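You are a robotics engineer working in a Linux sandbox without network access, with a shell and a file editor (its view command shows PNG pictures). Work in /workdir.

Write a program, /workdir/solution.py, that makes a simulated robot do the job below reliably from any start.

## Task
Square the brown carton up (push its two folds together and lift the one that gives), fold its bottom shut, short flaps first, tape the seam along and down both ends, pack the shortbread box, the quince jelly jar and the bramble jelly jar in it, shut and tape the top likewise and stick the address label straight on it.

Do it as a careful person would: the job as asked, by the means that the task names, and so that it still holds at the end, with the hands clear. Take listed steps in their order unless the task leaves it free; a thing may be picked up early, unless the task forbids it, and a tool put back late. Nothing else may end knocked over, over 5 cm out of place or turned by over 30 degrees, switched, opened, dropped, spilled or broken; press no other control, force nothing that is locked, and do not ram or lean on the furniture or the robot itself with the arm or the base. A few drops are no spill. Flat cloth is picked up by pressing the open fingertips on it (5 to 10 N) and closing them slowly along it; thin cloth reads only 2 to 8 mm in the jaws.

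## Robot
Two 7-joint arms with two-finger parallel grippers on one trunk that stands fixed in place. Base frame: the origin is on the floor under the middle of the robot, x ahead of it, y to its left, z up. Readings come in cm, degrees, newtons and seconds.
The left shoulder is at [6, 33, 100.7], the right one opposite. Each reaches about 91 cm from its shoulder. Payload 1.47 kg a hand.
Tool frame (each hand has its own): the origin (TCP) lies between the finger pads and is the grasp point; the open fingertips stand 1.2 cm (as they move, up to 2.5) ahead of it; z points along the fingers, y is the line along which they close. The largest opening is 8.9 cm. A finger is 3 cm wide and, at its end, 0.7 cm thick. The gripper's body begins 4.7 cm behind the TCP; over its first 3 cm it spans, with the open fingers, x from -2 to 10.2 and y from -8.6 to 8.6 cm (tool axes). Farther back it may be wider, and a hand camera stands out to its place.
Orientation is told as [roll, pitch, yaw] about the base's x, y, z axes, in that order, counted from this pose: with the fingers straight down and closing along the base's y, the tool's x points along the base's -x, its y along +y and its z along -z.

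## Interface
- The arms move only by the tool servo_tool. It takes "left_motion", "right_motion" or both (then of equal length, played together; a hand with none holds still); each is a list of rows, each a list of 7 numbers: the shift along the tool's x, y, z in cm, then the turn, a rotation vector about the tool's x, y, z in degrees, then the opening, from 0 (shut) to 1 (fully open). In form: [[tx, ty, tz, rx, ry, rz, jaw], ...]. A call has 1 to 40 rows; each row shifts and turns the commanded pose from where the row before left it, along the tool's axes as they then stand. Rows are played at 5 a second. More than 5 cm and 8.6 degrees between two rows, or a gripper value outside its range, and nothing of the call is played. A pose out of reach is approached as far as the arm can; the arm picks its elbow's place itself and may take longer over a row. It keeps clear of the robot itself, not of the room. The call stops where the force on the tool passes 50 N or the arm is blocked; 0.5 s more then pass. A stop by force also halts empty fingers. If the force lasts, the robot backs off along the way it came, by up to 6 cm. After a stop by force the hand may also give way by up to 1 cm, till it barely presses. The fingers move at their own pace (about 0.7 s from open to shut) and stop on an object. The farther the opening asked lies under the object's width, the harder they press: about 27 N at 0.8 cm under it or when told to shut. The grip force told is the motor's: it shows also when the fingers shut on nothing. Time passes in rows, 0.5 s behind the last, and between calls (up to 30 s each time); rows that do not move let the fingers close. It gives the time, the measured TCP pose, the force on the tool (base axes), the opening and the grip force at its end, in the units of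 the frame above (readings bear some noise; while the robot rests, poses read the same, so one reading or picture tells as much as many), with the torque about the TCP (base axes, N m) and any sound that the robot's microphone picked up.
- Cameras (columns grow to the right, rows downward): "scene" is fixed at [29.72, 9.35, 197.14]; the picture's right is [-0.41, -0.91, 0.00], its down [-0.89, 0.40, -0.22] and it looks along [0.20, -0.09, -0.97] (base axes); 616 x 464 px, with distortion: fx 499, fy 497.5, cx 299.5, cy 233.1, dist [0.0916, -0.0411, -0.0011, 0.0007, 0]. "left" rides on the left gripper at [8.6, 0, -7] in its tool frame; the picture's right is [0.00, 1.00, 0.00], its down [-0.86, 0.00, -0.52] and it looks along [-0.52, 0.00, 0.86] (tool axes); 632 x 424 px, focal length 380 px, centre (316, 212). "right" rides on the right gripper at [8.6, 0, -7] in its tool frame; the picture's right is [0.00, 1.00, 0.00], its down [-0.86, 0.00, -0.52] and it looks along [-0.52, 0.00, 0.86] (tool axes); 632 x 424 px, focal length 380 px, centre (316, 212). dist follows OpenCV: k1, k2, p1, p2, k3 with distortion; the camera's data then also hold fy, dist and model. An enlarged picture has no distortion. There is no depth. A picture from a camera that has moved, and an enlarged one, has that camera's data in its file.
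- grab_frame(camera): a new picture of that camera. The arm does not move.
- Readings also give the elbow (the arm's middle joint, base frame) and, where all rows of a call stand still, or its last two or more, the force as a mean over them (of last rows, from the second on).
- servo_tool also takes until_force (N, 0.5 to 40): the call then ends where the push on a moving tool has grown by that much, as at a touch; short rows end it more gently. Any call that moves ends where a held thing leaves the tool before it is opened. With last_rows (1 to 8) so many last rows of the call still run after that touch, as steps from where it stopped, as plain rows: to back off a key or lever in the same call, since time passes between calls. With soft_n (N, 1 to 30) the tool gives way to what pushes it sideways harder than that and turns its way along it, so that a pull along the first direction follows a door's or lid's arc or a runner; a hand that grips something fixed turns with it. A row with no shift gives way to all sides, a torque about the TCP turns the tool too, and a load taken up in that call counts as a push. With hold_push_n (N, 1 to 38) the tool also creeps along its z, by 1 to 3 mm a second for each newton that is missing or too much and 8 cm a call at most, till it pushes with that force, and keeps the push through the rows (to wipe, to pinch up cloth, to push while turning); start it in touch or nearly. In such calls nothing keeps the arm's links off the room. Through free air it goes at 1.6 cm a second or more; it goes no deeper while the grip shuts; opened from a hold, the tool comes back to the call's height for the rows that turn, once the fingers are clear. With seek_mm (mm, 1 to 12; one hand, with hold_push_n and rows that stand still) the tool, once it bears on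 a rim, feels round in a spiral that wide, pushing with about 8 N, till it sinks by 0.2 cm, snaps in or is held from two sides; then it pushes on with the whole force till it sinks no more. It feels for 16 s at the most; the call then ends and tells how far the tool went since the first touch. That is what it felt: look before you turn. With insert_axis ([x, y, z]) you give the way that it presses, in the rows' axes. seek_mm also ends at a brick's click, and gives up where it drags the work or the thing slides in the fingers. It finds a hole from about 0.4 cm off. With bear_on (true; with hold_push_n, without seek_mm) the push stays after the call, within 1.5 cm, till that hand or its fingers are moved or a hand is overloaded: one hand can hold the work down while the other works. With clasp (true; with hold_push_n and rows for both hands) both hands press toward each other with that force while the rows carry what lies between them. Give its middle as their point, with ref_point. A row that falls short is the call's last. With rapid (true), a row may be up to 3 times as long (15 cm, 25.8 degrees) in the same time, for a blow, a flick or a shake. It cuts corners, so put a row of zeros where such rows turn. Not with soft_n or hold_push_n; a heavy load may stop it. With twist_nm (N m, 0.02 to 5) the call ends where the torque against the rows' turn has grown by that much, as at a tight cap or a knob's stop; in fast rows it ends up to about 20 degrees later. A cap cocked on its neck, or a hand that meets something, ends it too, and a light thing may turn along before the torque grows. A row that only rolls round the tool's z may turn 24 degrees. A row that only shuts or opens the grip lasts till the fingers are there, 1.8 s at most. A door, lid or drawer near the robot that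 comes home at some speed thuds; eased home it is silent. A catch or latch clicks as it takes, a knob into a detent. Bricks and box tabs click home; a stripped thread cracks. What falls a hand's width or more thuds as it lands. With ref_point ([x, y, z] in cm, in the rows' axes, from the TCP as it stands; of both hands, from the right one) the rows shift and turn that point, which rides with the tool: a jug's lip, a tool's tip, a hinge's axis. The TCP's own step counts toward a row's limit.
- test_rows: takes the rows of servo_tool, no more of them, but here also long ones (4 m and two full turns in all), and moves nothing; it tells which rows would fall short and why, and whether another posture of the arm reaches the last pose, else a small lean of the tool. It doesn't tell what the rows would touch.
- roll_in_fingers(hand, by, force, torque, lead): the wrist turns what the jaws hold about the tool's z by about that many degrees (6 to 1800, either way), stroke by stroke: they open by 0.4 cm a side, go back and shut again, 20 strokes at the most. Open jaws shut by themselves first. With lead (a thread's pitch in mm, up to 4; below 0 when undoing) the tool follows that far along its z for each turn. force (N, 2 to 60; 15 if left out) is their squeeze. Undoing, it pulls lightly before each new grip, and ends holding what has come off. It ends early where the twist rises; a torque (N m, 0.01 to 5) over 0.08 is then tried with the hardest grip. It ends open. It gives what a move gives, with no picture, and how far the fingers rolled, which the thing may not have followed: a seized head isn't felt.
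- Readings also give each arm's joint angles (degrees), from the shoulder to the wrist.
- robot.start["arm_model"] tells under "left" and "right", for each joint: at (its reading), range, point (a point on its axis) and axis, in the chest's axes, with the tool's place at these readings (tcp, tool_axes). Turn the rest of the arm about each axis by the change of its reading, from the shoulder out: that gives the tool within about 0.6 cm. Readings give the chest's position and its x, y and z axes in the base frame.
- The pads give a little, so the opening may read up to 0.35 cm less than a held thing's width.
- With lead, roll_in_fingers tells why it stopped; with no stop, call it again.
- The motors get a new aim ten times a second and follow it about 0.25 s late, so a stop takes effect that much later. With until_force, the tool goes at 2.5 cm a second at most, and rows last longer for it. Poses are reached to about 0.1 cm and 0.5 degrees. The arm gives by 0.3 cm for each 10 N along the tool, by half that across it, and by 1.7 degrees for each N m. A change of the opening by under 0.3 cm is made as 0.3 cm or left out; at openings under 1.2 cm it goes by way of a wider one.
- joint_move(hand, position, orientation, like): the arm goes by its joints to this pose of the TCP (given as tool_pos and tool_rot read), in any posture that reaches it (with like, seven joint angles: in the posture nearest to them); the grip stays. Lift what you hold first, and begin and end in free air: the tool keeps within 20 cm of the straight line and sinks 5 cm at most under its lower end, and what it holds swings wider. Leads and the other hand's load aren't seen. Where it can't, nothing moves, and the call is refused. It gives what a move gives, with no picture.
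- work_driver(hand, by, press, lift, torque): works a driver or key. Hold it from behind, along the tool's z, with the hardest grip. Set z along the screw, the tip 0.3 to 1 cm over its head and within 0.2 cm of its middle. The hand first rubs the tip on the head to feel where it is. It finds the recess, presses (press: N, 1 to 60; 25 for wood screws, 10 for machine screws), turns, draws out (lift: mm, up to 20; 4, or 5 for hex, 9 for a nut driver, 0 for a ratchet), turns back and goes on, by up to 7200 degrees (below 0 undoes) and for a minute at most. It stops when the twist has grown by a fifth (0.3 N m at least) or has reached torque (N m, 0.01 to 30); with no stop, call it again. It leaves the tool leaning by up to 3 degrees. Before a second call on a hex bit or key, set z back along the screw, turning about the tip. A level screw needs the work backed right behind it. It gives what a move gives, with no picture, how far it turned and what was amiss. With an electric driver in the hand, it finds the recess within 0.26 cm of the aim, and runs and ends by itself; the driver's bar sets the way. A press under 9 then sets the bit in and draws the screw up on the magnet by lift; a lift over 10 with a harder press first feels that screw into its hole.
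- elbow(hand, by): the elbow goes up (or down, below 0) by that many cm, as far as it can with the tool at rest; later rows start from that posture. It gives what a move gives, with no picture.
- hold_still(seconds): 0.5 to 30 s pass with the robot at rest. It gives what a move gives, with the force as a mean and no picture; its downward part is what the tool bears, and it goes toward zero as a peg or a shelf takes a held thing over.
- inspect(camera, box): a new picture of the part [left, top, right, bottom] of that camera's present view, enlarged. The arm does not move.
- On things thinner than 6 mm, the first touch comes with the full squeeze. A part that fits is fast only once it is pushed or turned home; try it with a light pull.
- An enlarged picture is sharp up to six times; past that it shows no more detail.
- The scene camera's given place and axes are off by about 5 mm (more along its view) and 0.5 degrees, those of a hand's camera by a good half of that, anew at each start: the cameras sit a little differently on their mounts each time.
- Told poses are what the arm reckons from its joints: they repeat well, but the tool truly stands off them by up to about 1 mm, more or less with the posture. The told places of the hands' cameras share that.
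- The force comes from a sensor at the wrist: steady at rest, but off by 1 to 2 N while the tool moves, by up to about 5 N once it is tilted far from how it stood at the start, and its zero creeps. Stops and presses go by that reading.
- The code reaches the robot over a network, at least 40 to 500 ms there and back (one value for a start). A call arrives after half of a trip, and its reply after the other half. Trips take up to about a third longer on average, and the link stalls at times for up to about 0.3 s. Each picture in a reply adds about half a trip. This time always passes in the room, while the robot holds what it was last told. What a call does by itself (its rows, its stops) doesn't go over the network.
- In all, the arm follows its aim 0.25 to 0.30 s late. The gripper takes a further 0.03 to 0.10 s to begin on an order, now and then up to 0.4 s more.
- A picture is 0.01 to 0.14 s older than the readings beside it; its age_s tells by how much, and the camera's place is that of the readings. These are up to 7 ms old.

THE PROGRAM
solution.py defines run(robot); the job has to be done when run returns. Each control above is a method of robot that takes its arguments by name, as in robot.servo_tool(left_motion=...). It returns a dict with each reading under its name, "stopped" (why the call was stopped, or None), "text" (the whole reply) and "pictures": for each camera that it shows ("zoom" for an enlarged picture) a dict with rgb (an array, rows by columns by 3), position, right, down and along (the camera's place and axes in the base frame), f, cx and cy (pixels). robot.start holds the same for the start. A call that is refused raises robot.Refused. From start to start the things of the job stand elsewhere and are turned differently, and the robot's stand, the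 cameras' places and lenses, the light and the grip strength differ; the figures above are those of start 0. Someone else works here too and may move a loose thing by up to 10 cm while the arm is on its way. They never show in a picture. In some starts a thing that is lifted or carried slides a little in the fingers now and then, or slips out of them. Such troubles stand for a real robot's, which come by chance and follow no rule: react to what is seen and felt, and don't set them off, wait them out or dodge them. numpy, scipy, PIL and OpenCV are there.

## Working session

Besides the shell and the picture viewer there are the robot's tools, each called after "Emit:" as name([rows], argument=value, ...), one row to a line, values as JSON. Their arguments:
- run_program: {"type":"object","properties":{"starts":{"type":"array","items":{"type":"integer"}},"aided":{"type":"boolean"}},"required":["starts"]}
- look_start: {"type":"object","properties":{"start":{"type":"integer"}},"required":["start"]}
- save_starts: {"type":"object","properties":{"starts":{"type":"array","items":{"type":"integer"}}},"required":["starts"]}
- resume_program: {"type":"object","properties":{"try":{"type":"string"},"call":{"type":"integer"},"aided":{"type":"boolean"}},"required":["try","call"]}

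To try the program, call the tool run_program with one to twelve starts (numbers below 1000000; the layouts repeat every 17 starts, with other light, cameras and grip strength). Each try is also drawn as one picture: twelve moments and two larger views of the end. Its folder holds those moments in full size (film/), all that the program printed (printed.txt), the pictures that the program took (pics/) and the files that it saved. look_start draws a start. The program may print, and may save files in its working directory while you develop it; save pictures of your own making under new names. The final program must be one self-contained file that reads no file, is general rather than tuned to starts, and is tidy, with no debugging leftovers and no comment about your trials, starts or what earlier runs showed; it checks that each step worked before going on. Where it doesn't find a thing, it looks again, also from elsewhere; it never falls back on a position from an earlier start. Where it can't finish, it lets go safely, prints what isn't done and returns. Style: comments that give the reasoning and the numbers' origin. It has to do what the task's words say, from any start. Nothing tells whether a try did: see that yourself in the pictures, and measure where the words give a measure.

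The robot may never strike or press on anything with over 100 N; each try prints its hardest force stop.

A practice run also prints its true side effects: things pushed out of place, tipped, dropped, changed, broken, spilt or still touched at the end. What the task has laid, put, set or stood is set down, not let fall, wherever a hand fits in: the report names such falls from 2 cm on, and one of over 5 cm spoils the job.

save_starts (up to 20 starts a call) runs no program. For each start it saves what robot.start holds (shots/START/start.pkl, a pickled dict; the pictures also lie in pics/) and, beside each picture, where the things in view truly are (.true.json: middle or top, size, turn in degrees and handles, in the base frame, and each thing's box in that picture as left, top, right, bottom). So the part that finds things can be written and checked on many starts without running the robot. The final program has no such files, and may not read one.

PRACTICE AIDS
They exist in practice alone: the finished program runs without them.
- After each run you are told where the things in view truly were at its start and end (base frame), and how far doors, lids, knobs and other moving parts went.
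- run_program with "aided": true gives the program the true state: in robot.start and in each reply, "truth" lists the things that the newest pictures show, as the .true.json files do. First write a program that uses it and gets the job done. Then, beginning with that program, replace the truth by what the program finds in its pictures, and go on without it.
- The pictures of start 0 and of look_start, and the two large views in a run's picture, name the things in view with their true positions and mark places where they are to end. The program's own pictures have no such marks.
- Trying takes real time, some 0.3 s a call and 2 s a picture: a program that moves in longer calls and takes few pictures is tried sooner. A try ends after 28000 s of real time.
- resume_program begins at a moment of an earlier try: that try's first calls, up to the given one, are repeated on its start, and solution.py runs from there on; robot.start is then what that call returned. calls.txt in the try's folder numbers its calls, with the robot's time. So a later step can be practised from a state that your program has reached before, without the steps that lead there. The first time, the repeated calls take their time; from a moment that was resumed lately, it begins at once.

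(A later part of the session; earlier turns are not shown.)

```bash
cd /workdir; sed -n 420,830p src/p3_job.py
```

```text
        self.mark_free(good)
        spot, _ = self.parking_spot(good, WORK_X - 2)
        yaw = 180 + bearing(spot - SHOULDER["left"])
        end = Pose(spot + UP * (held + 0.5), rpy(0, 66, yaw))
        self.take(good, grasp, 2 * good.radius, grasp)
        arms.go("left", within_reach("left", shifted(grasp, UP * 20)))
        arms.travel("left", Pose(end.at + UP * 22, rpy(0, 0, yaw)))
        arms.go("left", shifted(end, UP * 12), shifted(end, UP * 2), step=2)
        arms.go("left", shifted(end, -UP), step=0.3, touch=3)
        arms.carrying = None
        arms.grip("left", 0.9)
        arms.shift("left", UP * 20, step=2)
        self.goods[good] = self.goods[good]._replace(at=spot)

    def take(self, good, grasp, width, rest):
        """Grips the good at grasp. Should it have to go back, the hand sets it down at rest."""
        arms = self.arms
        self.go_over(grasp)
        arms.go("left", within_reach("left", shifted(grasp, -grasp.axes[:, 2] * 7)))
        arms.approach(left=[grasp], step=1)
        arms.grip("left", (width - 1.6) / STROKE)
        if abs(arms.width("left") - width) > 0.9:  # a box on its side is 0.5 narrower
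            arms.grip("left", 1)
            raise Setback(f"the fingers missed the {good.name}")

        def put_back():
            way = [shifted(pose, UP * max(0, self.table + 26 - pose.at[2])) for pose in (arms.aim["left"], rest)]
            arms.go("left", *[within_reach("left", pose) for pose in (*way, shifted(rest, UP * 2))], step=3)
            self.set_down(good, rest)
        arms.carrying, self.put_back = "left", put_back

    def pick(self, good):
        """Grips the good. Returns the hand's pose there, turned so that the good hangs upright."""
        grasp, axes = self.grasp_pose(good)
        start = Pose(grasp.at, axes)
        self.take(good, grasp, good.width, start)
        return start

    def set_down(self, good, pose, rise=9):
        """Lowers the good until it stands, lets go and lifts the hand."""
        self.arms.go("left", shifted(pose, -UP * 0.8), step=0.3, touch=3)
        self.arms.carrying = None
        self.arms.grip("left", (good.width + 1) / STROKE)
        self.arms.go("left", within_reach("left", shifted(self.arms.aim["left"], UP * rise)), step=2)

    def slot(self, good):
        along, across = carton_axes(self.carton.yaw)
        return self.carton.at + along * good.slot[0] + across * good.slot[1] + UP * 2 * BOARD

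    def is_packed(self, good):
        """Whether the good's colour shows in the carton's mouth, on a patch of 3 square cm at least."""
        view, = self.look(left=camera_at(self.carton.at + vec(-4, 2, 44), self.carton.at))
        mouth = block((0, 0, 2 * SHUT_END), (LENGTH, WIDTH, 0)) @ turn(UP, self.carton.yaw).T + self.carton.at
        pixels = np.sum(silhouette(view.size, [view.project(mouth)]) & view.masks[good.shape.colour])
        return pixels * (40 / view.focal) ** 2 > 3

    def pack(self, good):
        """Lowers the good into its slot.

        The hand is nearly as wide as the carton is long, so the slots lie near the middle. Its
        camera stays outside the nearest long flap, and its lean keeps its body inside that flap.
        """
        arms = self.arms
        self.see_carton(standing(SHUT_END))
        if good not in self.goods:
            self.search_good(good)
        self.make_graspable(good)
        if self.extra_lean(good, self.goods[good].at) > 1:
            self.park(good)
        start = self.pick(good)
        first, last = bearing(start.axes[:, 0]) + 180, self.carton.yaw + 90 + good.slot[2]
        end = Pose(self.slot(good) + UP * (start.at[2] - self.table), rpy(0, good.lean, last))
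        clear = UP * (SHUT_END + OPEN_END + 2)  # over the standing flaps
        inward = (self.carton.at - self.slot(good)) * vec(0.5, 0.5, 0)
        between = Pose((start.at + end.at) / 2 + clear, rpy(0, good.lean, (first + last) / 2))
        way = shifted(start, UP * 3), shifted(start, clear), between, shifted(end, clear + inward)
        arms.go("left", *[within_reach("left", pose) for pose in way], step=3, swing=7)
        along, across = carton_axes(self.carton.yaw)
        for outward, aside in ((0, 0), (0.6, 0.4), (0.6, -0.4)):  # should it land on another good
            target = shifted(end, along * math.copysign(outward, good.slot[0]) + across * aside)
            arms.go("left", shifted(target, UP * 11 + inward), shifted(target, UP * 8), shifted(target, UP * 1.2),
                    step=1, touch=5)
            if arms.aim["left"].at[2] < target.at[2] + 2:
                self.set_down(good, target, rise=20)
                del self.goods[good]
                return
            arms.shift("left", UP * 4, step=2)
        arms.go("left", shifted(end, clear + inward), between, step=3)
        raise Setback(f"the {good.name} does not go into its place")

    # ------------------------------------------------------------ squaring the carton

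    def flat_is_placed(self):
        self.see_carton(FLAT)
        goal = vec(WORK_X, self.work_y(32.5))
        return flat_distance(self.carton.at, goal) < 1.5 and abs(self.carton.yaw - CROSSWISE) < 7

    def place_flat(self):
        """Slides the flat carton, under the fingertips of both hands, to where they reach its folds."""
        arms, yaw = self.arms, self.carton.yaw
        start = self.carton.at + heading(yaw) * WIDTH / 2
        end = vec(WORK_X, self.work_y(32.5) - WIDTH / 2, self.table)

        def station(share, up):
            """The hands lean toward their shoulders, for reach."""
            poses = {}
            for hand, side in zip(HANDS, (-10, 10)):
                point = start + (end - start) * share + heading(yaw + (CROSSWISE - yaw) * share) * side
                outward = heading(bearing(start - SHOULDER[hand]))
                axes = frame(outward * sind(25) - UP * cosd(25), outward)
                poses[hand] = tips_at(point + UP * (2 * BOARD + up) + axes[:, 0] * HALF_FINGER, axes, 0)
            return poses
        arms.move(**together([station(0, 18), station(0, 9)]))
        arms.approach(**together([station(0, 1)]), step=1)
        depth = {hand: arms.press(hand, UP, 8, arms.force(hand)) - 1 for hand in HANDS}
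        way = together([station(share, 0) for share in np.linspace(0, 1, 5)])
        arms.move(**{hand: [shifted(pose, -UP * depth[hand]) for pose in way[hand]] for hand in HANDS}, step=2)
        arms.move(**together([station(1, 16)]))

    def calibrate(self):
        """Sees the flat carton from three sides with each camera, and corrects the cameras' mounts."""
        middle = self.carton.at + heading(self.carton.yaw) * WIDTH / 2
        views = list(self.views)
        for back, aside, height, spin in ((9, 22, 42, 75), (12, 14, 40, -25)):
            views += self.look(**{hand: camera_at(middle + vec(-back, aside * side, height), middle + vec(-1, 4 * side, 0),
                                                  heading(-spin * side)) for hand, side in zip(HANDS, (1, -1))})
        found = fit(views, FLAT, self.table, vec(*self.carton.at[:2], self.carton.yaw), list(self.mounts.values()))
        if found.match < GOOD_MATCH:  # the carton has been moved meanwhile
            for mount in self.mounts.values():
                mount[:] = 0
            raise Setback("the pictures of the flat carton do not agree")
        self.carton = found

    def square(self):
        """Pushes the two folds together and lifts the right one, which gives.

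        The left fingertips brace the left fold. The creases spring back by 45 degrees, so the
        right hand leans the carton on, past square, as far as the creases go.
        """
        arms, origin = self.arms, self.carton.at
        along, across = carton_axes(self.carton.yaw)
        give = 0.103  # cm that each arm yields sideways to one newton, at this reach
        first, left_fold = self.carton.form[0], -LENGTH / 2
        slide = 10 if first < 10 else 0  # it is let slide to the right, to keep the left hand off the goods

        def brace(s, tilt=6, z=0.0):
            axes = frame(along * sind(tilt) - UP * cosd(tilt), -along)
            corner = origin + along * s + UP * (z + 2 * HALF_FINGER * sind(tilt) - 0.05)
            return tips_at(corner + axes[:, 0] * HALF_FINGER, axes, 0.5)

        def lifter(s, z, tilt=13, gap=6):
            """The right hand with the pad of its outer finger at s and z."""
            axes = frame(-along * sind(tilt) - UP * cosd(tilt), across)
            pad = origin + along * s + UP * z
            return tips_at(pad - (along * cosd(tilt) - UP * sind(tilt)) * gap / 2, axes, gap / STROKE)

        def astride(skew, slid, push, down, tilt, gap=3.5):
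            """The right hand astride the lifted fold: one fingertip on each wall."""
            r = WIDTH - gap * sind(tilt) / sind(skew) * min(1, (skew - 16) / 45)
            return lifter(slid + LENGTH / 2 + r * cosd(skew) + BOARD * sind(skew) - push,
                          2 * BOARD + r * sind(skew) - down, tilt, gap)

        def station(skew, slack=0.0, up=0.0):
            """Both hands at that skew. The push that it takes falls as the walls rise."""
            force, slid, tilt, gap = (np.interp(skew, (25, 35, 45, 65, 85), column) for column in (
                (17, 12, 10, 8, 6), vec(0, 0.1, 0.3, 0.7, 1) * slide, (14, 18, 22, 28, 30), (6, 5.5, 5, 4, 3.5)))
            push = -slack or force * give
            lean = max(6, skew - 64)  # the brace leans away from the rising wall
            rise = 2 * HALF_FINGER * sind(lean) * cosd(skew) / sind(skew) if skew > 60 else 0
            return {"left": brace(slid + left_fold + push + rise - 0.3 * sind(skew), lean, up),
                    "right": astride(skew, slid, push, -up, tilt, gap)}

        def flat_station(angle, push, up=0.0):
            return {"left": brace(left_fold + push, z=up),
                    "right": lifter(LENGTH / 2 + WIDTH * cosd(angle) - push, 2 * BOARD + WIDTH * sind(angle) + up)}

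        if first < 10:
            arms.move(**together([flat_station(0, -1, up) for up in (16, 9)]))
            arms.approach(**together([flat_station(0, -1, 1.2)]), step=1)
            arms.move(**together([flat_station(0, -1, 0.05)]), step=0.6)
            push = 26 * give  # the pad has to carry the fold by friction alone at first
            arms.move(**together([flat_station(0, push)]), step=0.6)
            arms.move(**together([flat_station(angle, push) for angle in (8, 16)]), step=0.5)
        else:  # an earlier attempt has left it half open
            arms.move(**together([station(first, 2, up) for up in (18, 9)]))
            arms.approach(**together([station(first, 2, 1.2)]), step=1)
            arms.move(**together([station(first, 1.5, 0.05)]), step=0.6)
        # The jaws lag behind the arms, so each stretch is a call of its own.
        for stretch in ((25, 35, 45, 55, 65), (75, 85, 92)):
            if stretch[-1] > first:
                arms.move(**together([station(skew) for skew in stretch if skew > first]), step=1.2)
        # From here the right hand alone holds the carton, by pressing it onto the table.
        arms.go("right", astride(92, slide, 0.6, 1.3, 30), step=0.6)
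        arms.go("left", brace(slide - 11.8, 28), brace(slide - 14, 28, 3), brace(slide - 17, 10, 20), step=2)
        arms.go("left", Pose(vec(45, origin[1] + 24, self.table + 28), rpy(0, 0, 180)))
        for last in (107, 122, 137):
            arms.go("right", *[astride(a, slide, 0.5, np.interp(a, (92, 115, 148), (1.3, 0.7, 0.4)), min(30, 90 - a / 2))
                               for a in (last - 10, last - 5, last)], step=1)
        arms.go("right", *[astride(a, slide, 0, 0, min(30, 90 - a / 2)) for a in (128, 117, 105, 92)],
                astride(88, slide, -2, -4, 30), astride(88, slide, -4, -12, 20), step=1.5)
        self.carton = self.carton._replace(at=origin + along * slide)

    # ------------------------------------------------------------ turning and moving the carton

    def tumble(self, goal, ahead, below):
        """Clasps the short walls and turns the carton's near side up.

        ahead and below are how far it reaches from the walls' middle, away from the robot and down.
        """
        arms, yaw = self.arms, self.carton.yaw
        along, across = carton_axes(yaw)
        offset, toe, pitch, squeeze = 1.5, 45, 65, 0.9  # the offset keeps the hands clear of the table
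        start = self.carton.at + UP * (below + offset) - across * offset
        if below == SIDE:  # on its side it may still lean
            start += along * (below + offset) * cosd(self.carton.form[0])
        end = vec(*goal, self.table + ahead + offset - 0.1)
        arms.move(**together([clasp(start + UP * 16 - across * 3, yaw, 4, 30, toe), clasp(start + UP * 8, yaw, 3, pitch, toe)]))
        arms.approach(**together([clasp(start, yaw, 2, pitch, toe)]), step=1)
        self.squeeze(clasp(start, yaw, -squeeze, pitch, toe))
        stations = []
        for s in np.linspace(0, 1, 7):  # the lowest corner stays 1.2 cm above the table
            height = self.table + (below + offset) * cosd(90 * s) + (ahead + offset) * sind(90 * s) + 1.2
            stations.append(clasp(vec(*(start + (end - start) * s)[:2], height), yaw + (CROSSWISE - yaw) * s,
                                  -squeeze, pitch - 90 * s, toe))
        self.carton = self.carton._replace(at=vec(*goal, self.table))
        arms.move(**together(stations + [clasp(end, CROSSWISE, -squeeze, pitch - 90, toe)]), step=1.5)
        arms.move(**together([clasp(end, CROSSWISE, 1, pitch - 90, toe)]), step=0.7)
        arms.move(**together([clasp(end, CROSSWISE, 3, pitch - 90, toe), clasp(end + UP * 16, CROSSWISE, 5, 0, toe)]))

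    def squeeze(self, poses):
        """Closes the clasp, and checks that both hands feel the carton between them."""
        arms = self.arms
        before = {hand: arms.force(hand) for hand in HANDS}
        arms.move(**together([poses]), step=0.8)
        apart = unit(poses["left"].at - poses["right"].at)
        felt = [(arms.force(hand) - before[hand]) @ apart * side for hand, side in zip(HANDS, (1, -1))]
        if not 2 < np.mean(felt) < 22:
            arms.move(**{hand: [shifted(poses[hand], apart * side * 4)] for hand, side in zip(HANDS, (1, -1))}, step=1)
            raise Setback("the hands did not get hold of the carton")

    def turn_over(self, before, after, ahead, below):
        def goal():
            return WORK_X + 1, self.work_y(31)  # it settles a little toward the robot
        self.achieve(lambda: self.see_carton(before, after) == 1, lambda: self.tumble(goal(), ahead, below))

    def bring(self, stances, y, yaw):
        """Has the carton, which is in one of these upright stances, stand at that place and yaw."""
        goal = vec(WORK_X, y, self.table)

        def there():
            self.see_carton(*stances)
            return flat_distance(self.carton.at, goal) < 2.5 and abs(self.carton.yaw - yaw) < 5
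        self.achieve(there, lambda: self.carry(goal, yaw, stances[0].level + 0.8))

    def carry(self, goal, yaw, height):
        arms, start, first = self.arms, self.carton.at + UP * height, self.carton.yaw
        end, squeeze = goal + UP * height, 0.7

        def station(middle, yaw, gap):  # these leans suit both arms at any yaw that is needed
            return clasp(middle, yaw, gap, (15, 50), (40, 35))
        arms.move(**together([station(start + UP * 18, first, 4), station(start + UP * 10, first, 3)]))
        arms.approach(**together([station(start + UP * 3, first, 2.5), station(start, first, 1.5)]), step=1)
        self.squeeze(station(start, first, -squeeze))
        self.carton = self.carton._replace(at=goal)
        arms.move(**together([station(start + (end - start) * s + UP, first + (yaw - first) * s, -squeeze)
                              for s in np.linspace(0, 1, 6)] + [station(end - UP * 0.1, yaw, -squeeze)]), step=1.5)
        arms.move(**together([station(end, yaw, 1)]), step=0.7)
        arms.move(**together([station(end, yaw, 2.5), station(end + UP * 18, yaw, 4)]))

    # ------------------------------------------------------------ folding the flaps

    def at_mouth(self, foot):
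        """Gives points by their place outward from the middle, across and up from the short flaps' creases."""
        along, across = carton_axes(self.carton.yaw)
        middle = self.carton.at + UP * (foot + SHORT_WALL / 2)
        outward = {"left": -along, "right": along}
        return outward, across, lambda hand, out, x, z: middle + outward[hand] * out + across * x + UP * z

    def fold_short_flaps(self, foot):
        """Pushes both short flaps in, past level, which takes most of the spring out of their creases."""
        outward, across, point = self.at_mouth(foot)

        def poke(angle, r, up=0.0):
            """Both hands' shut fingertips on the flaps at that angle, r from the creases."""
            off = BOARD + 0.65 * abs(cosd(angle + 20))  # the board, and half the fingertips
            s, z = LENGTH / 2 - r * sind(angle) + off * cosd(angle), r * cosd(angle) + off * sind(angle) + up
            return {hand: tips_at(point(hand, s, 0, z), frame(-UP * cosd(20) - out * sind(20), across), 0)
                    for hand, out in outward.items()}
        self.arms.move(**together([poke(-30, 6, 12), poke(-30, 6, 6)]))
        self.arms.approach(**together([poke(-25, 6)]), step=1)
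        # The fingertips slide toward the creases, so that their friction holds the carton down.
        self.arms.move(**together([poke(angle, r) for angle, r in ((-5, 5.5), (15, 4.9), (30, 4.5), (45, 4.2), (60, 4.0),
                                                                   (80, 3.9), (100, 3.9), (110, 3.9))]), step=0.8)
        self.arms.move(**together([poke(110, 3.9, 6), poke(-20, 6, 6), poke(-30, 6, 12)]), step=1.5)

    def fold_long_flaps(self, foot):
        """Folds the far and then the near long flap over the short ones.

        A long flap jams on a short one that has sprung up. So each hand comes in from its end
        with the jaws spread, holds its short flap down with one finger, and closes the other
        finger over the long flap. The two hands' sideways pushes cancel.
        """
        arms = self.arms
        outward, across, point = self.at_mouth(foot)

        def span(hand, near, far, down):
            """The hand with the lower inner corners of its fingertips at near and far."""
            under = np.cross(unit(far - near), outward[hand])
            under *= -np.sign(under[2])
            axes = frame(under * cosd(66) - outward[hand] * sind(66), under)  # flatter, the camera meets the wall
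            jaw = min(1, np.linalg.norm(far - near) / STROKE)
            return tips_at((near + far) / 2 - axes[:, 0] * HALF_FINGER - UP * down, axes, jaw)

        def on_flap(angle, r):
            """Across and up, for a point outside the far flap, r from its crease."""
            return (WIDTH / 2 - r * sind(angle) + BOARD * cosd(angle), 0.4 + r * cosd(angle) + BOARD * sind(angle))

        def spread(hand, out, z, down=0.0, roll=8):
            near = point(hand, out, -1.1, z)
            return span(hand, near, near + (across * cosd(roll) + UP * sind(roll)) * STROKE, down)

        def far_flap(hand, angle, r, z=-0.4, down=1.5):
            return span(hand, point(hand, 8.5, -1.1, z), point(hand, 8.5, *on_flap(angle, r)), down)

        def near_flap(hand, angle, r, down=2.0, out=8, room=0):
            x, z = on_flap(angle, r)
            return span(hand, point(hand, out, -x - room, z), point(hand, out, 1.3 - room, 0.85), down)

        def both(pose, *stations):
            return {hand: [pose(hand, *station) for station in stations] for hand in HANDS}

        arms.move(**both(spread, (17, 12), (16, 6)))
        arms.approach(**both(spread, (15, 2.6), (8.5, 2.6)), step=1)
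        arms.move(**both(spread, (8.5, -0.4, 1.5, 12)), step=0.8)
        # The jaws lag behind the arms, so each stretch is a call of its own.
        for stretch in ([(-15, 2.3), (0, 2.5), (15, 3.0), (30, 3.4)], [(45, 3.6), (60, 3.5)],
                        [(75, 3.4), (88, 3.4)], [(90, 3.4, 1.6, 1)]):
            arms.move(**both(far_flap, *stretch), step=0.5, swing=3)
        for hand in HANDS:  # one hand at a time changes its hold; the other keeps the far flap down
            here = arms.aim[hand]
            arms.go(hand, shifted(here, UP * 2.5), shifted(here, UP * 2.5 + outward[hand] * 6))
            arms.go(hand, *[near_flap(hand, -25, 2.4, -1, 14, 1.5)] * 3)
            arms.go(hand, near_flap(hand, -25, 2.4, -1, 8, 1.5), step=2)
            arms.go(hand, near_flap(hand, -25, 2.4, -0.5), near_flap(hand, -22, 2.4), step=0.5)
        for stretch in ([(0, 3.2), (15, 3.9), (30, 4.3)], [(45, 4.3), (60, 4.0)], [(75, 3.6), (90, 3.3)]):
            arms.move(**both(near_flap, *stretch), step=0.5, swing=3)
        arms.move(**{hand: [shifted(arms.aim[hand], UP * z + outward[hand] * s) for z, s in ((3, 0), (5, 1), (7, 7), (16, 9))]
                     for hand in HANDS}, step=1.5)

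    def flaps_in(self, foot):
        """Whether the near, right, far and left flap are folded in, by the outline that agrees best."""
        self.see_carton(*flap_stances(foot))
        seen = self.carton

        def match(flap, angle):
            form = seen.form.copy()
            form[flap] = angle
            return agreement(self.views, standing(foot), placed(standing(foot), self.table, *seen.at[:2], seen.yaw, *form))
        return [max((-10, 0, 10, 35, 50, 70, 90), key=lambda angle: match(flap, angle)) > 30 for flap in (1, 2, 3, 4)]

    def fold_shut(self, foot):
        def in_place(fold):
            self.bring(flap_stances(foot), self.work_y(31), CROSSWISE)
            fold(foot)
        self.achieve(lambda: all(self.flaps_in(foot)[1::2]), lambda: in_place(self.fold_short_flaps))
        self.achieve(lambda: all(self.flaps_in(foot)), lambda: in_place(self.fold_long_flaps))

    # ------------------------------------------------------------ the tape gun

    def find_gun(self):
        """Brings the right hand over the gun and finds it from there, until it stays where it was seen."""
        for _ in range(4):
            before = self.gun
            way, joints = gun_way(before, before)
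            self.arms.travel("right", shifted(way[0], UP * 20 + way[0].axes[:, 0] * 4, 1), joints)
            found = find([self.picture("right")], GUN, self.table, before.at, before.yaw, 14, 40)
            if found.match > GOOD_MATCH:
                self.gun = found
            else:  # the carton may hide half of it
                self.gun = self.search(GUN, "tape gun", "right", least=GOOD_MATCH / 2)
            if self.gun_astray():
                self.fetch_gun()
                raise Setback("the tape gun is out of its lane")
            if self.gun is found and flat_distance(found.at, before.at) < 2 and abs(wrap(found.yaw - before.yaw)) < 10:
                return
        raise Setback("the tape gun does not stay in its place")

    def gun_astray(self):
        """Whether it has fallen beyond upright reach, or too near the carton or the label for the hand."""
        gun, home = self.gun, self.gun_home
        if not home:
            return False
        off_lane = max(abs(gun.at[1] + s * sind(gun.yaw) - home.at[1] - 2.5) for s in (0, GUN_LENGTH))
        return off_lane > 5.5 or beyond_reach("right", gun_way(gun, home)[0][0]) > 1

    def fetch_gun(self):
        """Slides the gun into its lane under two fingertips on its hub, where its weight is.

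        It is turned the shorter way, so it may end with its handle to the back.
        """
        arms, gun, home = self.arms, self.gun, self.gun_home
        start = gun.at + turn(UP, gun.yaw) @ HUB
        view, = self.look(right=camera_at(start + vec(-8, -4, 30), start))
        gun = find([view], GUN, self.table, gun.at, gun.yaw, 8, 30)
        start, spin = gun.at + turn(UP, gun.yaw) @ HUB, wrap(home.yaw - gun.yaw, 180)
        offset = vec(-2.5, 0, 0) if cosd(gun.yaw - home.yaw) > 0 else vec(13.5, 3.5, 0)  # both are within reach
        self.gun = gun._replace(at=home.at + offset, yaw=gun.yaw + spin)
        end = self.gun.at + turn(UP, self.gun.yaw) @ HUB

        def station(share, up):
            """The hand leans away from the carton, and turns the gun only once that is clear of it."""
```

```bash
cd /workdir; sed -n 830,1215p src/p3_job.py
```

```text
            """The hand leans away from the carton, and turns the gun only once that is clear of it."""
            axes = rpy(0, -10, 180 + bearing(start - self.carton.at) + spin * share ** 2)
            down = tips_at(start + (end - start) * share + UP * up - axes[:, 0] * HALF_FINGER, axes, 0.55)
            return leant("right", down)[0]
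        arms.travel("right", station(0, 20))
        arms.approach(right=[station(0, 8), station(0, 1)], step=1)
        depth = arms.press("right", UP, 14, arms.force("right")) - 1
        arms.go("right", *[station(share, -depth) for share in np.linspace(0, 1, 9)], step=1, swing=4)
        arms.go("right", within_reach("right", station(1, 20)))

    def pick_gun(self):
        """Takes the gun up till it hangs nose down. Returns its roller's place in the tool's frame."""
        arms = self.arms
        self.find_gun()
        self.gun_home = self.gun_home or self.gun
        way = gun_way(self.gun, self.gun_home)[0]
        arms.go("right", within_reach("right", shifted(way[0], UP * 7)))
        arms.approach(right=way[:1], step=1)
        arms.grip("right", 0)
        if abs(arms.width("right") - 2.0) > 0.6:
            arms.grip("right", 0.6)
            raise Setback("the fingers missed the gun's handle")
        arms.carrying, self.put_back = "right", self.return_gun
        gripped, _ = self.see_handle()
        arms.go("right", *way[1:], step=3)
        width, tail = self.see_handle()
        if abs(width / gripped - 1) > 0.055:
            raise Setback("the tape gun sits askew in the fingers")
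        return ROLLER - X * (TAIL - tail)

    def see_handle(self):
        """The held handle's width in the picture, which grows by 2.5 percent for each degree that
        the gun swivels, and the place of its tail along the tool's x, which shows a slide."""
        view = self.picture("right")
        _, patches = cv2.connectedComponents(view.masks["red"].astype(np.uint8))
        widths = (view.masks["red"] & (patches == patches[int(view.centre[1]), int(view.centre[0])])).sum(1)
        top = np.argmax(widths > 30)
        ray = CAMERA_AXES[2] + CAMERA_AXES[1] * (top - view.centre[1]) / view.focal
        tail = (CAMERA_AT + ray * (1.2 - CAMERA_AT[2]) / ray[2])[0]  # the handle's lower edge is 1.2 ahead of the TCP
        return max(1, widths[110:130].mean()), tail if top else TAIL

    def return_gun(self):
        """Lays the gun down where it was first taken up, from wherever the hand is."""
        arms, here = self.arms, self.arms.aim["right"]
        way = gun_way(self.gun_home, self.gun_home)[0]
        if flat_distance(here.at, way[-1].at) > 15 and here.axes[2, 2] > -0.5:  # it is at the carton
            high = max(here.at[2], self.table + 42)
            arms.go("right", *[pose._replace(at=vec(*pose.at[:2], high)) for pose in (here, way[-1])], swing=6)
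        else:
            way = way[:1 + np.argmax([np.trace(pose.axes.T @ here.axes) + 1e-3 * k for k, pose in enumerate(way)])]
        arms.go("right", *way[:0:-1], step=3)
        arms.go("right", shifted(way[0], -UP * 0.5), step=0.3, touch=5)
        arms.carrying = None
        arms.grip("right", 0.6)
        arms.shift("right", UP * 22)
        arms.ready("right")
        self.gun = self.gun_home

    def run_tape(self, foot, roller):
        """Rolls the tape up the right end, along the seam and down the left end, and cuts it.

        The tape takes where the roller presses with over 4 N. The left hand holds the carton all
        the while: ahead of the roller at first, then behind it.
        """
        arms = self.arms
        top = self.carton.at + UP * (foot + SHUT_END)
        ahead = -heading(self.carton.yaw)
        wall = END + ROLLER_RADIUS
        place = vec(0, 0, 0)  # the roller's aim: along the seam, above the top, and the gun's lean

        def gun_at(s, z, lean):
            barrel, side = ahead * sind(lean) - UP * cosd(lean), np.cross(UP, ahead)
            axes = frame(-side, -barrel)
            # At the first end the wrist hangs low; skewing the gun lifts it over the label's stand.
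            low = self.table + 21 - (top + UP * z - axes @ roller)[2]
            if lean > 0 and low > 0:
                axes = turn(ahead, math.degrees(math.asin(low / WRIST))) @ axes
            return Pose(top + ahead * s + UP * z - axes @ roller, axes)

        def roll(*stations, step=0.7, swing=3):
            arms.go("right", *[gun_at(*station) for station in stations], step=step, swing=swing)
            place[:] = stations[-1]

        def bear(normal, force, stiffness):
            gone = arms.press("right", ahead * normal[0] + UP * normal[1], force, zero, stiffness)
            place[:2] -= vec(*normal) * gone

        def get_past(normal, *wider):
            """The roller may catch on the flaps' ends at an edge, and then has to go round it wider."""
            for _ in range(3):
                if (arms.force("right") - zero) @ normal > 3.5:
                    roll(place + wider)

        def hold(pose, force):
            arms.go("left", within_reach("left", shifted(pose, UP * 12)), shifted(pose, UP * 5))
            arms.go("left", shifted(pose, UP * 1.5), step=1)
            arms.go("left", shifted(pose, -UP * 0.3), step=0.7)
            arms.press("left", UP, force, left_zero)
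            arms.shift("left", (arms.force("left") - left_zero) * vec(0.08, 0.08, 0))  # eases the sideways push
            arms.press("left", UP, force, left_zero)

        # The spread fingertips come down on both long flaps at once.
        axes = frame(-UP * cosd(40) - ahead * sind(40), ahead)
        first_hold = tips_at(top + ahead * 9 - axes[:, 0] * HALF_FINGER, axes, 0.5)
        arms.travel("left", shifted(first_hold, UP * 16))
        left_zero = arms.force("left")
        hold(first_hold, 15)

        # A steep lean keeps the wall's push from prying the jaws open; the roll must clear the table.
        lean = 60 if foot > SHUT_END else 52
        roll((-wall - 6, 0, 35), step=3, swing=6)
        roll((-wall - 2.5, -TAPE_DOWN, lean), step=2)
        roll((-wall - 0.8, -TAPE_DOWN, lean))
        zero = arms.force("right")
        arms.heard.clear()
        bear((-1, 0), 6.5, 12)
        roll((place[0], -2.4, lean))
        bear((-1, 0), 6.5, 12)
        here = arms.measured("right")
        error = (here.at + here.axes @ roller - top) @ ahead + wall
        roll((place[0], -0.8, lean))
        if "rip" not in arms.heard:
            raise Setback("the tape did not take")
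        # The push tips the carton, whose near end rises by up to 0.7 cm.
        roll((error - 11.6, 0.1, lean), (error - 11.3, 1, lean - 5), (error - 10.5, 1.6, lean - 10), step=0.4)
        get_past(-ahead, 0, 0.6, 0)
        roll((error - 10, place[1] - 0.3, 0))
        for s in (-10, -4, 2):
            if s > -10:
                roll((s, place[1], -9), step=1)  # at this lean the push passes through the grip
            bear((0, 1), 9, 20)

        # The tape now holds the flaps. The left hand makes way, and comes back over the gun.
        here = arms.aim["left"]
        aside = Pose(vec(52, top[1] + 50, self.table + 38), rpy(0, 20, 180))
        arms.go("left", shifted(here, UP * 4), shifted(here, UP * 8 + ahead * 4), aside)
        bear((0, 1), 9, 20)
        roll((9, place[1], -9), step=1)
        roll((9, place[1] + 0.25, -40), (9, place[1] + 0.1, -70))
        # Wide, where the walls bear the push, and steep, to leave the gun room for the cut.
        axes = frame(-UP * cosd(10) - ahead * sind(10), -ahead)
        second_hold = tips_at(top - ahead * 2 + axes[:, 0] * HALF_FINGER, axes, 1)
        above_hold = within_reach("left", shifted(second_hold, UP * 14))
        crossing = Pose(vec(58, top[1] + 20, self.table + 46), turn(np.cross(UP, ahead), 8) @ axes, 1)
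        arms.go("left", crossing, above_hold)
        arms.raise_elbow("left")
        left_zero = arms.force("left")
        hold(second_hold, 18)
        bear((0, 1), 5.5, 8)
        roll((error + 10.2, place[1], -70))
        roll((error + 11.3, 1.1, -72), (error + 12.4, 0.5, -80), (error + 12.6, -1.6, -80), step=0.5)
        get_past(UP, 0.7, 0, 0)
        bear((1, 0), 6, 12)
        for z in (-2.6, 0.6 - TAPE_DOWN):  # the level gun sags by the rest
            roll((place[0], z, -80))
            bear((1, 0), 6, 12)
        # Raising the handle brings the blade against the carton.
        end, before = place[0], len(arms.heard)
        for lean in (-55, -45, -40, -35):
            roll((end + 0.3, z, lean))
            if "snap" in arms.heard[before:]:
                break
        # The handle sinks to let the left hand by; farther out, the right wrist meets the left shoulder.
        roll((end + 1.5, z, -45), (end + 1.5, z, -62), step=1.5, swing=6)
        arms.go("left", above_hold, crossing, aside)
        roll((end + 2, z, -45), (end + 2, 5, -30), (end - 4, 10, -10), step=3, swing=6)

    def tape_holds(self, foot):
        """Whether tape covers the whole seam, on both flaps, and runs 3 cm down both ends."""
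        along, across = carton_axes(self.carton.yaw)
        top = self.carton.at + UP * (foot + SHUT_END)
        ends = {"left": -along, "right": along}
        views = self.look(**{hand: camera_at(top + out * 25 - across * 12 + UP * 25, top + out * 4 - across * 2)
                             for hand, out in ends.items()})

        def taped(view, places, offsets):
            """Tape is more orange than card by 0.7 to 1.1; glare may halve that."""
            orange = view.red - view.blue
            strip, card = (view.sample(orange, view.project(np.array([[p + across * x for x in xs] for p in places])))
                           for xs in (offsets, (-5.3, 5.3)))
            return strip - card.min(1, keepdims=True) > 0.35

        seam = [top + along * s for s in np.linspace(-9.5, 9.5, 20)]
        covered = np.any([taped(view, seam, (-0.8, 0.8)) for view in views], 0).mean()
        down = [taped(view, [top + out * END - UP * z for z in (1, 2, 3)], (-1, 0, 1)).any(1).all()
                for view, out in zip(views, ends.values())]
        return covered > 0.9 and all(down)

    def gun_is_home(self):
        if not self.gun_home:
            return True
        self.find_gun()
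        self.arms.ready("right")
        return flat_distance(self.gun.at, self.gun_home.at) < 3 and abs(wrap(self.gun.yaw - self.gun_home.yaw)) < 12

    def tape(self, foot):
        """The seam is set square to the right arm, which then reaches both its ends alike."""
        y = self.work_y(27.5)
        stances = standing(foot, 86, 50, 50), standing(foot, 90, 90, 90, 3)

        def get_ready():
            self.fold_shut(foot)  # in case a flap has come up since
            self.bring(stances, y, bearing(vec(WORK_X, y) - SHOULDER["right"][:2]) - 90)
            return self.pick_gun()

        def action():
            self.run_tape(foot, self.attempt(get_ready, tries=8))
            self.return_gun()

        def done():
            self.achieve(self.gun_is_home, lambda: (self.pick_gun(), self.return_gun()))
            self.bring(stances, self.work_y(31), CROSSWISE)
            return self.tape_holds(foot)
        self.achieve(done, action)

    # ------------------------------------------------------------ the label

    def take_label(self):
        """Pinches the label's free end, on the near side of its stand, and lifts it off."""
        arms, at = self.arms, self.label.at
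        views = self.look(right=camera_at(vec(min(at[0] - 8, 58), at[1], self.table + 34), at + UP * 4))
        self.label = self.search(LABEL, "label", "right", views)
        outward = bearing(self.label.at - SHOULDER["right"])
        yaw = outward + wrap(self.label.yaw - outward, 180)
        middle = self.label.at + UP * (self.label.form[0] + 0.2)

        def at_stand(back, up, jaw=0.25):
            return pinch(middle - heading(yaw) * back + UP * up, yaw, 20, jaw)

        def put_back():
            arms.go("right", at_stand(0, 18), at_stand(0, 6), swing=6)
            arms.go("right", at_stand(0, 0.3), step=0.7, touch=5)
            self.let_go_label(at_stand(3, 0.4), at_stand(8, 6))
        arms.travel("right", at_stand(6, 15), (outward - 10, 30, 0, 110, 0, -20, 90))
        arms.go("right", at_stand(6, 3), at_stand(6, 3))
        arms.approach(right=[at_stand(2.5, 0.4), at_stand(0, 0)], step=1)
        arms.grip("right", 0)
        arms.carrying, self.put_back = "right", put_back
        arms.go("right", at_stand(0, 6), at_stand(0, 18), step=1.5)

    def let_go_label(self, *way_out):
        """The jaws open only a little, or the lower finger would lift the label off again."""
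        self.arms.carrying = None
        self.arms.grip("right", 0.15)
        self.arms.go("right", *[pose._replace(jaw=0.15) for pose in way_out], step=0.7)

    def label_place(self):
        """The middle of the near top flap, and the yaw along it toward the left."""
        return self.carton.at + UP * 2 * SHUT_END - carton_axes(self.carton.yaw)[1] * WIDTH / 4, self.carton.yaw + 180

    def label_view(self):
        """The left hand's pose for a look from over the label's place, out of the right hand's way."""
        middle, yaw = self.label_place()
        return camera_at(middle + heading(yaw) * 6 + UP * 31, middle + X * 2, -heading(yaw))

    def lay_label(self):
        """Lays the label on the near top flap, after a look at how it hangs in the fingers."""
        arms = self.arms
        middle, yaw = self.label_place()
        arms.go("right", pinch(vec(56, (middle[1] + self.label.at[1]) / 2, self.table + 26), 50, 25))
        arms.travel("left", self.label_view())
        for _ in range(3):
            hover, hover_yaw = middle + UP * 8, yaw
            arms.go("right", pinch(hover + UP * 3, yaw, 25), pinch(hover, yaw, 25), swing=6)
            view = self.picture("left")
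            carton = find([view], SEALED, self.table, self.carton.at, self.carton.yaw, 14, 40)
            if carton.match < GOOD_MATCH:
                raise Setback("the carton is no longer where it was")
            self.carton = carton
            middle, yaw = self.label_place()
            if flat_distance(middle, hover) < 2:
                break
        held = find([view], label_at(hover[2] - self.table - PINCHED * sind(35), 35, 0.5), self.table, hover, hover_yaw, 6, 30)
        if held.match < 0.2:  # the upper finger hides a fifth of it, which halves the match
            raise Setback("the label is not in the fingers")
        skew = wrap(held.yaw - hover_yaw)
        middle = middle - heading(yaw + 90) * ((held.at - hover) @ heading(hover_yaw + 90) - PINCHED * sind(skew))

        def on_top(ahead, up, tilt):
            return pinch(middle + heading(yaw) * ahead + UP * up, yaw - skew, tilt)
        way_out = on_top(-3, 2.6, 35), on_top(-8, 5, 35), on_top(-12, 11, 35)
        self.put_back = lambda: self.let_go_label(*way_out)
        # The hanging end touches first and sticks; the hand then sinks on an arc round it.
        arms.go("right", on_top(1.3, 7, 25), on_top(1.3, 5.4, 25), step=1)
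        arms.go("right", on_top(1.2, 4.4, 25), on_top(0.7, 3.1, 25), on_top(0.2, 1.6, 35), step=0.5)
        self.dab(middle, yaw, [(4, 0)])
        self.let_go_label(*way_out)
        arms.go("right", on_top(-18, 16, 35))
        self.dab(middle, yaw, [(s, side) for s in (4.2, 2.1, 0, -2.1, -4.2) for side in (-1.2, 1.2)])
        arms.shift("left", UP * 14)

    def dab(self, middle, yaw, spots):
        """Presses the left fingertips on these spots of the label; a wipe would drag the carton along."""
        arms, along, across = self.arms, heading(yaw), heading(yaw - 90)
        for s, side in spots:
            down = tips_at(middle + along * s + across * side, frame(-UP * cosd(25) - along * sind(25), across), 0)
            if arms.aim["left"].at[2] > down.at[2] + 10:
                arms.go("left", shifted(down, along * 4 + UP * 14), shifted(down, UP * 6))
            arms.go("left", shifted(arms.aim["left"], UP * 2), shifted(down, UP * 1.5), step=1.5)
            zero = arms.force("left")
            arms.go("left", down, step=0.7)
            arms.press("left", UP, 8, zero)

    def label_sticks(self):
        """Whether the label is on the carton. Once there it cannot be taken off, so it has to be straight."""
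        self.see_carton(SEALED)
        view, = self.look(left=self.label_view())
        middle, yaw = self.label_place()
        found = find([view] + self.views, label_at(2 * SHUT_END), self.table, middle, yaw, 12)
        if found.match > GOOD_MATCH and abs(wrap(found.yaw - yaw, 180)) > 6:
            raise Failed("the label sticks askew")
        return found.match > GOOD_MATCH

    def stick_label(self):
        def action():
            self.bring([SEALED], self.work_y(31), CROSSWISE)
            self.take_label()
            self.lay_label()
        self.achieve(self.label_sticks, action)

    # ------------------------------------------------------------ all of it

    def prepare(self):
        self.attempt(self.survey)
        self.attempt(self.feel_table)
        self.make_room()

    def square_up(self):
        def lay_out():
            self.achieve(self.flat_is_placed, self.place_flat, tries=4)

        def first_look():
            lay_out()
            self.calibrate()

        def action():
            if self.carton.form[0] < 10:
                lay_out()
            self.square()

        def squared():
            self.see_carton(FLAT, lying(45, 20), SQUARED)
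            return self.carton.form[0] > 72  # the clasp and the short flaps do the rest
        self.attempt(first_look)
        self.achieve(squared, action, tries=4)

    def fold_bottom(self):
        self.turn_over(SQUARED, standing(OPEN_END), OPEN_END, SIDE)
        self.fold_shut(OPEN_END)

    def stand_upright(self):
        on_side = lying(90, 1, far_shut=True)
        self.turn_over(standing(OPEN_END, 90, 90, 90, 3), on_side, SIDE, OPEN_END)
        self.turn_over(on_side, standing(SHUT_END), SHUT_END, SIDE)

    def pack_all(self):
        self.stand_upright()
        for good in GOODS:
            self.achieve(lambda: self.is_packed(good), lambda: self.pack(good), tries=4)
            self.goods.pop(good, None)

    def steps(self):
        return [("finding the things", self.prepare),
                ("squaring the carton", self.square_up),
                ("folding the bottom", self.fold_bottom),
                ("taping the bottom", lambda: self.tape(OPEN_END)),
                ("packing", self.pack_all),
                ("folding the top", lambda: self.fold_shut(SHUT_END)),
                ("taping the top", lambda: self.tape(SHUT_END)),
                ("sticking the label on", self.stick_label)]


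def run(robot):
    job = Job(robot)
    steps = job.steps()
    for number, (_, step) in enumerate(steps):
        try:
            step()
        except (Failed, Setback) as trouble:
            job.withdraw()
            print(f"Stopped, since {trouble}. Not done: {', '.join(name for name, _ in steps[number:])}.")
            return
    job.withdraw()
    print("The carton is packed, taped and labelled.")
```

```bash
cd /workdir; cat src/mk; echo ----; cat src/dbg.py; echo ----; cat src/x7.py; echo ----; cat src/sm; echo; echo ----; cat src/lg; ls runs | tail -8
```

```text
#!/usr/bin/env python3
"""mk [final] | mk [last=N] [from=RUNDIR:N] [extra.py]"""
import sys, os, glob, py_compile
os.chdir('/workdir/src')
s = ''.join(open(f).read() for f in sorted(glob.glob('p[0-9]_*.py')))
if 'final' not in sys.argv:
    cfg = ''; extra = ''
    for a in sys.argv[1:]:
        if a.startswith('last='): cfg += f'LAST = {a[5:]}\n'
        elif a.startswith('from='):
            *d, n = a[5:].split(':'); d = glob.glob('/workdir/runs/' + ('_start'.join(d) if len(d) > 1 else d[0] + '*'))[0]; st = open(f'{d}/state{n}.txt').read()
            cfg += f'FIRST = {n}\nSTATE = {st}\n'; print(os.path.basename(d), 'call', eval(st)[1])
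        else: extra += open(a).read()
    s += open('dbg.py').read().replace('#CONFIG\n', cfg) + extra
open('/workdir/solution.py', 'w').write(s); py_compile.compile('/workdir/solution.py', doraise=True)
----


# ======================= development overlay =======================
import json, pickle, base64, traceback, time
from PIL import Image
FIRST, LAST, STATE = 0, 99, None
#CONFIG
def log(*a):
    with open('log.txt', 'a') as f: print(*a, file=f)
class Spy:
    def __init__(s, r): s.r = r; s.start = r.start; s.Refused = r.Refused; s.n = 0; s.T = {}; s.pic = 0; s.t = 0
    def __getattr__(s, name):
        def call(**kw):
            import sys
            fr = sys._getframe(1); who = []
            while fr and len(who) < 2:
                if fr.f_code.co_name not in ('move', 'go', 'shift', 'grip', 'approach', 'picture', 'look', 'travel', 'ready', '<listcomp>', '<lambda>', 'roll', 'press'): who.append(f'{fr.f_code.co_name}:{fr.f_lineno}')
                fr = fr.f_back
            try: r = getattr(s.r, name)(**kw)
            except s.Refused as e: s.n += 1; log(s.n, 'REFUSED', name, who, e); raise
            s.n += 1; f = lambda a, n=1: ','.join(f'{x:.{n}f}' for x in a)
            if name == 'grab_frame':
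                p = r['pictures'][kw['camera']]; nm = f'v{s.n:03d}_{kw["camera"]}'
                json.dump({k: (v.tolist() if hasattr(v, 'tolist') else v) for k, v in p.items() if k != 'rgb'} | {'truth': r.get('truth')}, open(nm + '.json', 'w')); Image.fromarray(p['rgb']).save(nm + '.png')
                s.T.update({t['name']: t for t in r.get('truth') or []}); log(s.n, 'PIC', nm, who[0])
                return r
            hands = [h for h in HANDS if h + '_motion' in kw or kw.get('hand') == h]
            extra = [l[:150] for l in r['text'].split('\n') if not l.startswith(('left_', 'right_', 'chest', 't:', 'left joints', 'right joints', 'stops so far', 'hardest'))]
            log(s.n, f"[{r['t']:.0f}]", who[0], *[f"{h[0].upper()} {f(r[h+'_tool_pos'])} F {f(r[h+'_ft_force'], 0)} w{r[h+'_grip_width']:.1f} j {f(r[h+'_joint angles'], 0)}" for h in hands], *[e.replace('the force on the tool changed by as much as was asked; the commanded pose now is', 'TOUCH').replace('; the commanded pose is now the measured one', '') for e in extra])
            return r
        return call
_find, _fit = find, fit
SPY = None
def fit(views, shape, table, pose, *a, **kw):
    r = _fit(views, shape, table, pose, *a, **kw)
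    log('   FIT', shape.colour, f'lv{shape.level:.1f}', np.round(shape.form[:3], 0).tolist(), '->', np.round(r.at[:2], 2).tolist(), round(r.yaw, 1), np.round(r.form, 1 if len(r.form) < 5 else 0).tolist(), f'm{r.match:.2f}')
    return r
_see = Job.see_carton
def see(self, *shapes):
    try: return _see(self, *shapes)
    finally:
        c = SPY.T.get('brown carton')
        if c: log('   TRUE', c['centre'], c['yaw'], c['tilt'], *[''.join(w[0] for w in k.split()[2:]) + f"={t['now']:.0f}" for k, t in sorted(SPY.T.items()) if 'now' in t and abs(t['now']) > 2.5])
        SPY.T.clear()
Job.see_carton = see
_wd = Job.withdraw
def wd(self):
    import sys
    e = sys.exc_info()[1]
    if e: log('!! ', type(e).__name__, e, [f'{f.name}:{f.lineno}' for f in traceback.extract_tb(e.__traceback__)][-4:])
    _wd(self)
Job.withdraw = wd
_steps = Job.steps
def dump(job):
    d = dict(table=job.table, mounts=job.mounts, free=np.packbits(job.free).tobytes(), goods={g.name: tuple(f) for g, f in job.goods.items()}, **{k: tuple(getattr(job, k)) for k in ('carton', 'gun', 'label')})
    d['extra'] = {k: tuple(v) for k, v in vars(job).items() if isinstance(v, Found) and k not in d}
    return base64.b85encode(__import__('zlib').compress(pickle.dumps(d))).decode()
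def restore(job, text):
    d = pickle.loads(__import__('zlib').decompress(base64.b85decode(text)))
    job.table, job.mounts = d['table'], d['mounts']
    job.free = np.unpackbits(np.frombuffer(d['free'], np.uint8)).reshape(len(PLAN_X), -1) > 0
    job.goods = {g: Found(*d['goods'][g.name]) for g in GOODS if g.name in d['goods']}
    for k in ('carton', 'gun', 'label'): setattr(job, k, Found(*d[k]))
    for k, v in d['extra'].items(): setattr(job, k, Found(*v))
    for h in HANDS: job.arms.aim[h] = job.arms.aim[h]._replace(jaw=min(1, job.arms.width(h) / STROKE))
def steps(self):
    if STATE: restore(self, STATE[0]); SPY.n = STATE[1]
    def wrapped(i, name, f):
        def g():
            log('=====', i, name, 'call', SPY.n)
            if i: open(f'state{i}.txt', 'w').write(repr((dump(self), SPY.n)))
            f()
            if i == LAST: open(f'state{i+1}.txt', 'w').write(repr((dump(self), SPY.n)))
            if i == 1: log('   MOUNTS', round(self.table, 2), *[(np.degrees(m[:3]).round(2).tolist(), m[3:].round(2).tolist()) for m in self.mounts.values()])
        return name, g
    return [wrapped(i, *s) for i, s in enumerate(_steps(self)) if FIRST <= i <= LAST]
Job.steps = steps
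_run = run
def run(robot):
    global SPY
    SPY = Spy(robot); _run(SPY); log('===== end', SPY.n)
_ha = Job.see_handle
def ha(self):
    a = _ha(self); P = self.arms.measured('right'); t = SPY.T.get('red tape gun')
    log('   HANDLE', np.round(a, 2).tolist(), t and np.concatenate([P.axes.T @ (vec(*c) - P.at) for c in (t['centre'], t['handles'][0])]).round(1).tolist()); return a
Job.see_handle = ha
----
# lay the gun astray on purpose (as after a fall), and have it fetched
def tgun(self, tag):
    t = SPY.T.get('red tape gun'); c = SPY.T.get('brown carton')
    log('   LAND', tag, t and (t['handles'], t['yaw'], t['tilt']), c and (c['centre'], c['yaw'], c['tilt'])); SPY.T.clear()
def astray(self, hub, yaw):
    a = self.arms; self.find_gun(); self.gun_home = self.gun_home or self.gun; g = self.gun
    s = g.at + turn(UP, g.yaw) @ HUB; spin = yaw - g.yaw; e = vec(*hub, s[2]); mid = vec(67, s[1] - 4, s[2])
    def st(k, up):
        ax = rpy(0, 0, 180 - spin / 2 + spin * k); p = (1 - k) ** 2 * s + 2 * k * (1 - k) * mid + k * k * e
        return leant('right', tips_at(p + UP * up, ax, .55))[0]
    a.travel('right', st(0, 20)); a.go('right', st(0, 8), st(0, 1), step=1); d = a.press('right', UP, 14, a.force('right')) - 1
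    a.go('right', *[st(k, -d) for k in np.linspace(0, 1, 12)], step=1, swing=4); a.go('right', within_reach('right', st(1, 20))); a.ready('right')
_st = Job.steps
def steps(self):
    def f():
        y = self.work_y(27.5); st = (standing(OPEN_END, 86, 50, 50),)
        for hub, yaw in (((72.3, -11.7), -126), ((74, -20), -70), ((73, -22), -160)):
            self.bring(st, y + 8, CROSSWISE)
            astray(self, hub, yaw)
            self.views = []; self.bring(st, y, bearing(vec(WORK_X, y) - SHOULDER["right"][:2]) - 90)
            self.attempt(self.pick_gun, tries=6); self.return_gun(); self.find_gun(); tgun(self, yaw); self.arms.ready('right'); self.views = []
    _st(self); return [('x', f)]
Job.steps = steps
----
#!/usr/bin/env python3
"""sm RUN : one block per start"""
import sys, glob, re, os
for d in sorted(glob.glob('/workdir/runs/%s_start*' % sys.argv[1]), key=lambda d: int(d.split('start')[1])):
    n = int(d.split('start')[1]); out = []; stage = 0; call = 0; cnt = {}
    if not os.path.exists(d + '/log.txt'): continue
    for l in open(d + '/log.txt'):
        g = re.match(r'(\d+) ', l)
        if g: call = int(g[1])
        g = re.match(r'===== (\d)', l)
        if g: stage = int(g[1])
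        if l.startswith('!!'): out.append(f's{stage}@{call} ' + re.sub(r"\[.*, '(.*?)'\]", r'[\1]', l[4:].strip().split(' ', 1)[1])[:130])
        for k in ('REFUSED', 'leant on', 'out of reach', 'thud', 'blocked', 'would meet', 'limit'):
            if k in l and not l.startswith('!!'): out.append(f's{stage}@{call} {k}')
        g = re.search(r'heard: (.*)', l)
        if g and 'snap' in g[1]: out.append(f's{stage} ' + g[1].replace(', ', '+'))
        g = re.match(r'\d+ \[\d+\] (square|place_flat|fold_short_flaps|fold_long_flaps|tumble|park|take_label):', l)
        if g and g[1] != last: cnt[g[1]] = cnt.get(g[1], 0) + 1
        g = re.match(r'\d+ (?:\[\d+\]|PIC \S+) (\w+)', l)
        if g and g[1] not in ('squeeze', 'set_down'): last = g[1]
    norm = dict(square=1, fold_short_flaps=2, fold_long_flaps=2, tumble=3, take_label=1)
    print(f'{n} (L{n % 17}) {call} calls', {k: v for k, v in cnt.items() if norm.get(k) != v}, '|', '; '.join(out[:14]))

----
#!/bin/bash
# lg RUN [pattern] : summary of a run's log; lg RUN from to : calls
d=/workdir/runs/${1/:/_start}; [ -d "$d" ] || d=$(ls -d /workdir/runs/$1* | tail -1)
if [[ "$2" =~ ^[0-9]+$ ]]; then awk -v a=$2 -v b=$3 '$1 ~ /^[0-9]+$/ {n=$1} n>=a && n<=b' $d/log.txt | if [ -z "$4" ]; then sed -E 's/ j [-0-9,]+//g'; else cat; fi | cut -c1-230
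else grep -E "${2:-=====|FIT|TRUE|!!|MOUNT|REFUSED|leant|reach|blocked|limit|thud}" $d/log.txt | sed -E 's/ j [-0-9,]+//g' | cut -c1-230; fi
085_start26
085_start27
085_start29
085_start30
085_start31
085_start33
085_start34
086_start34
```

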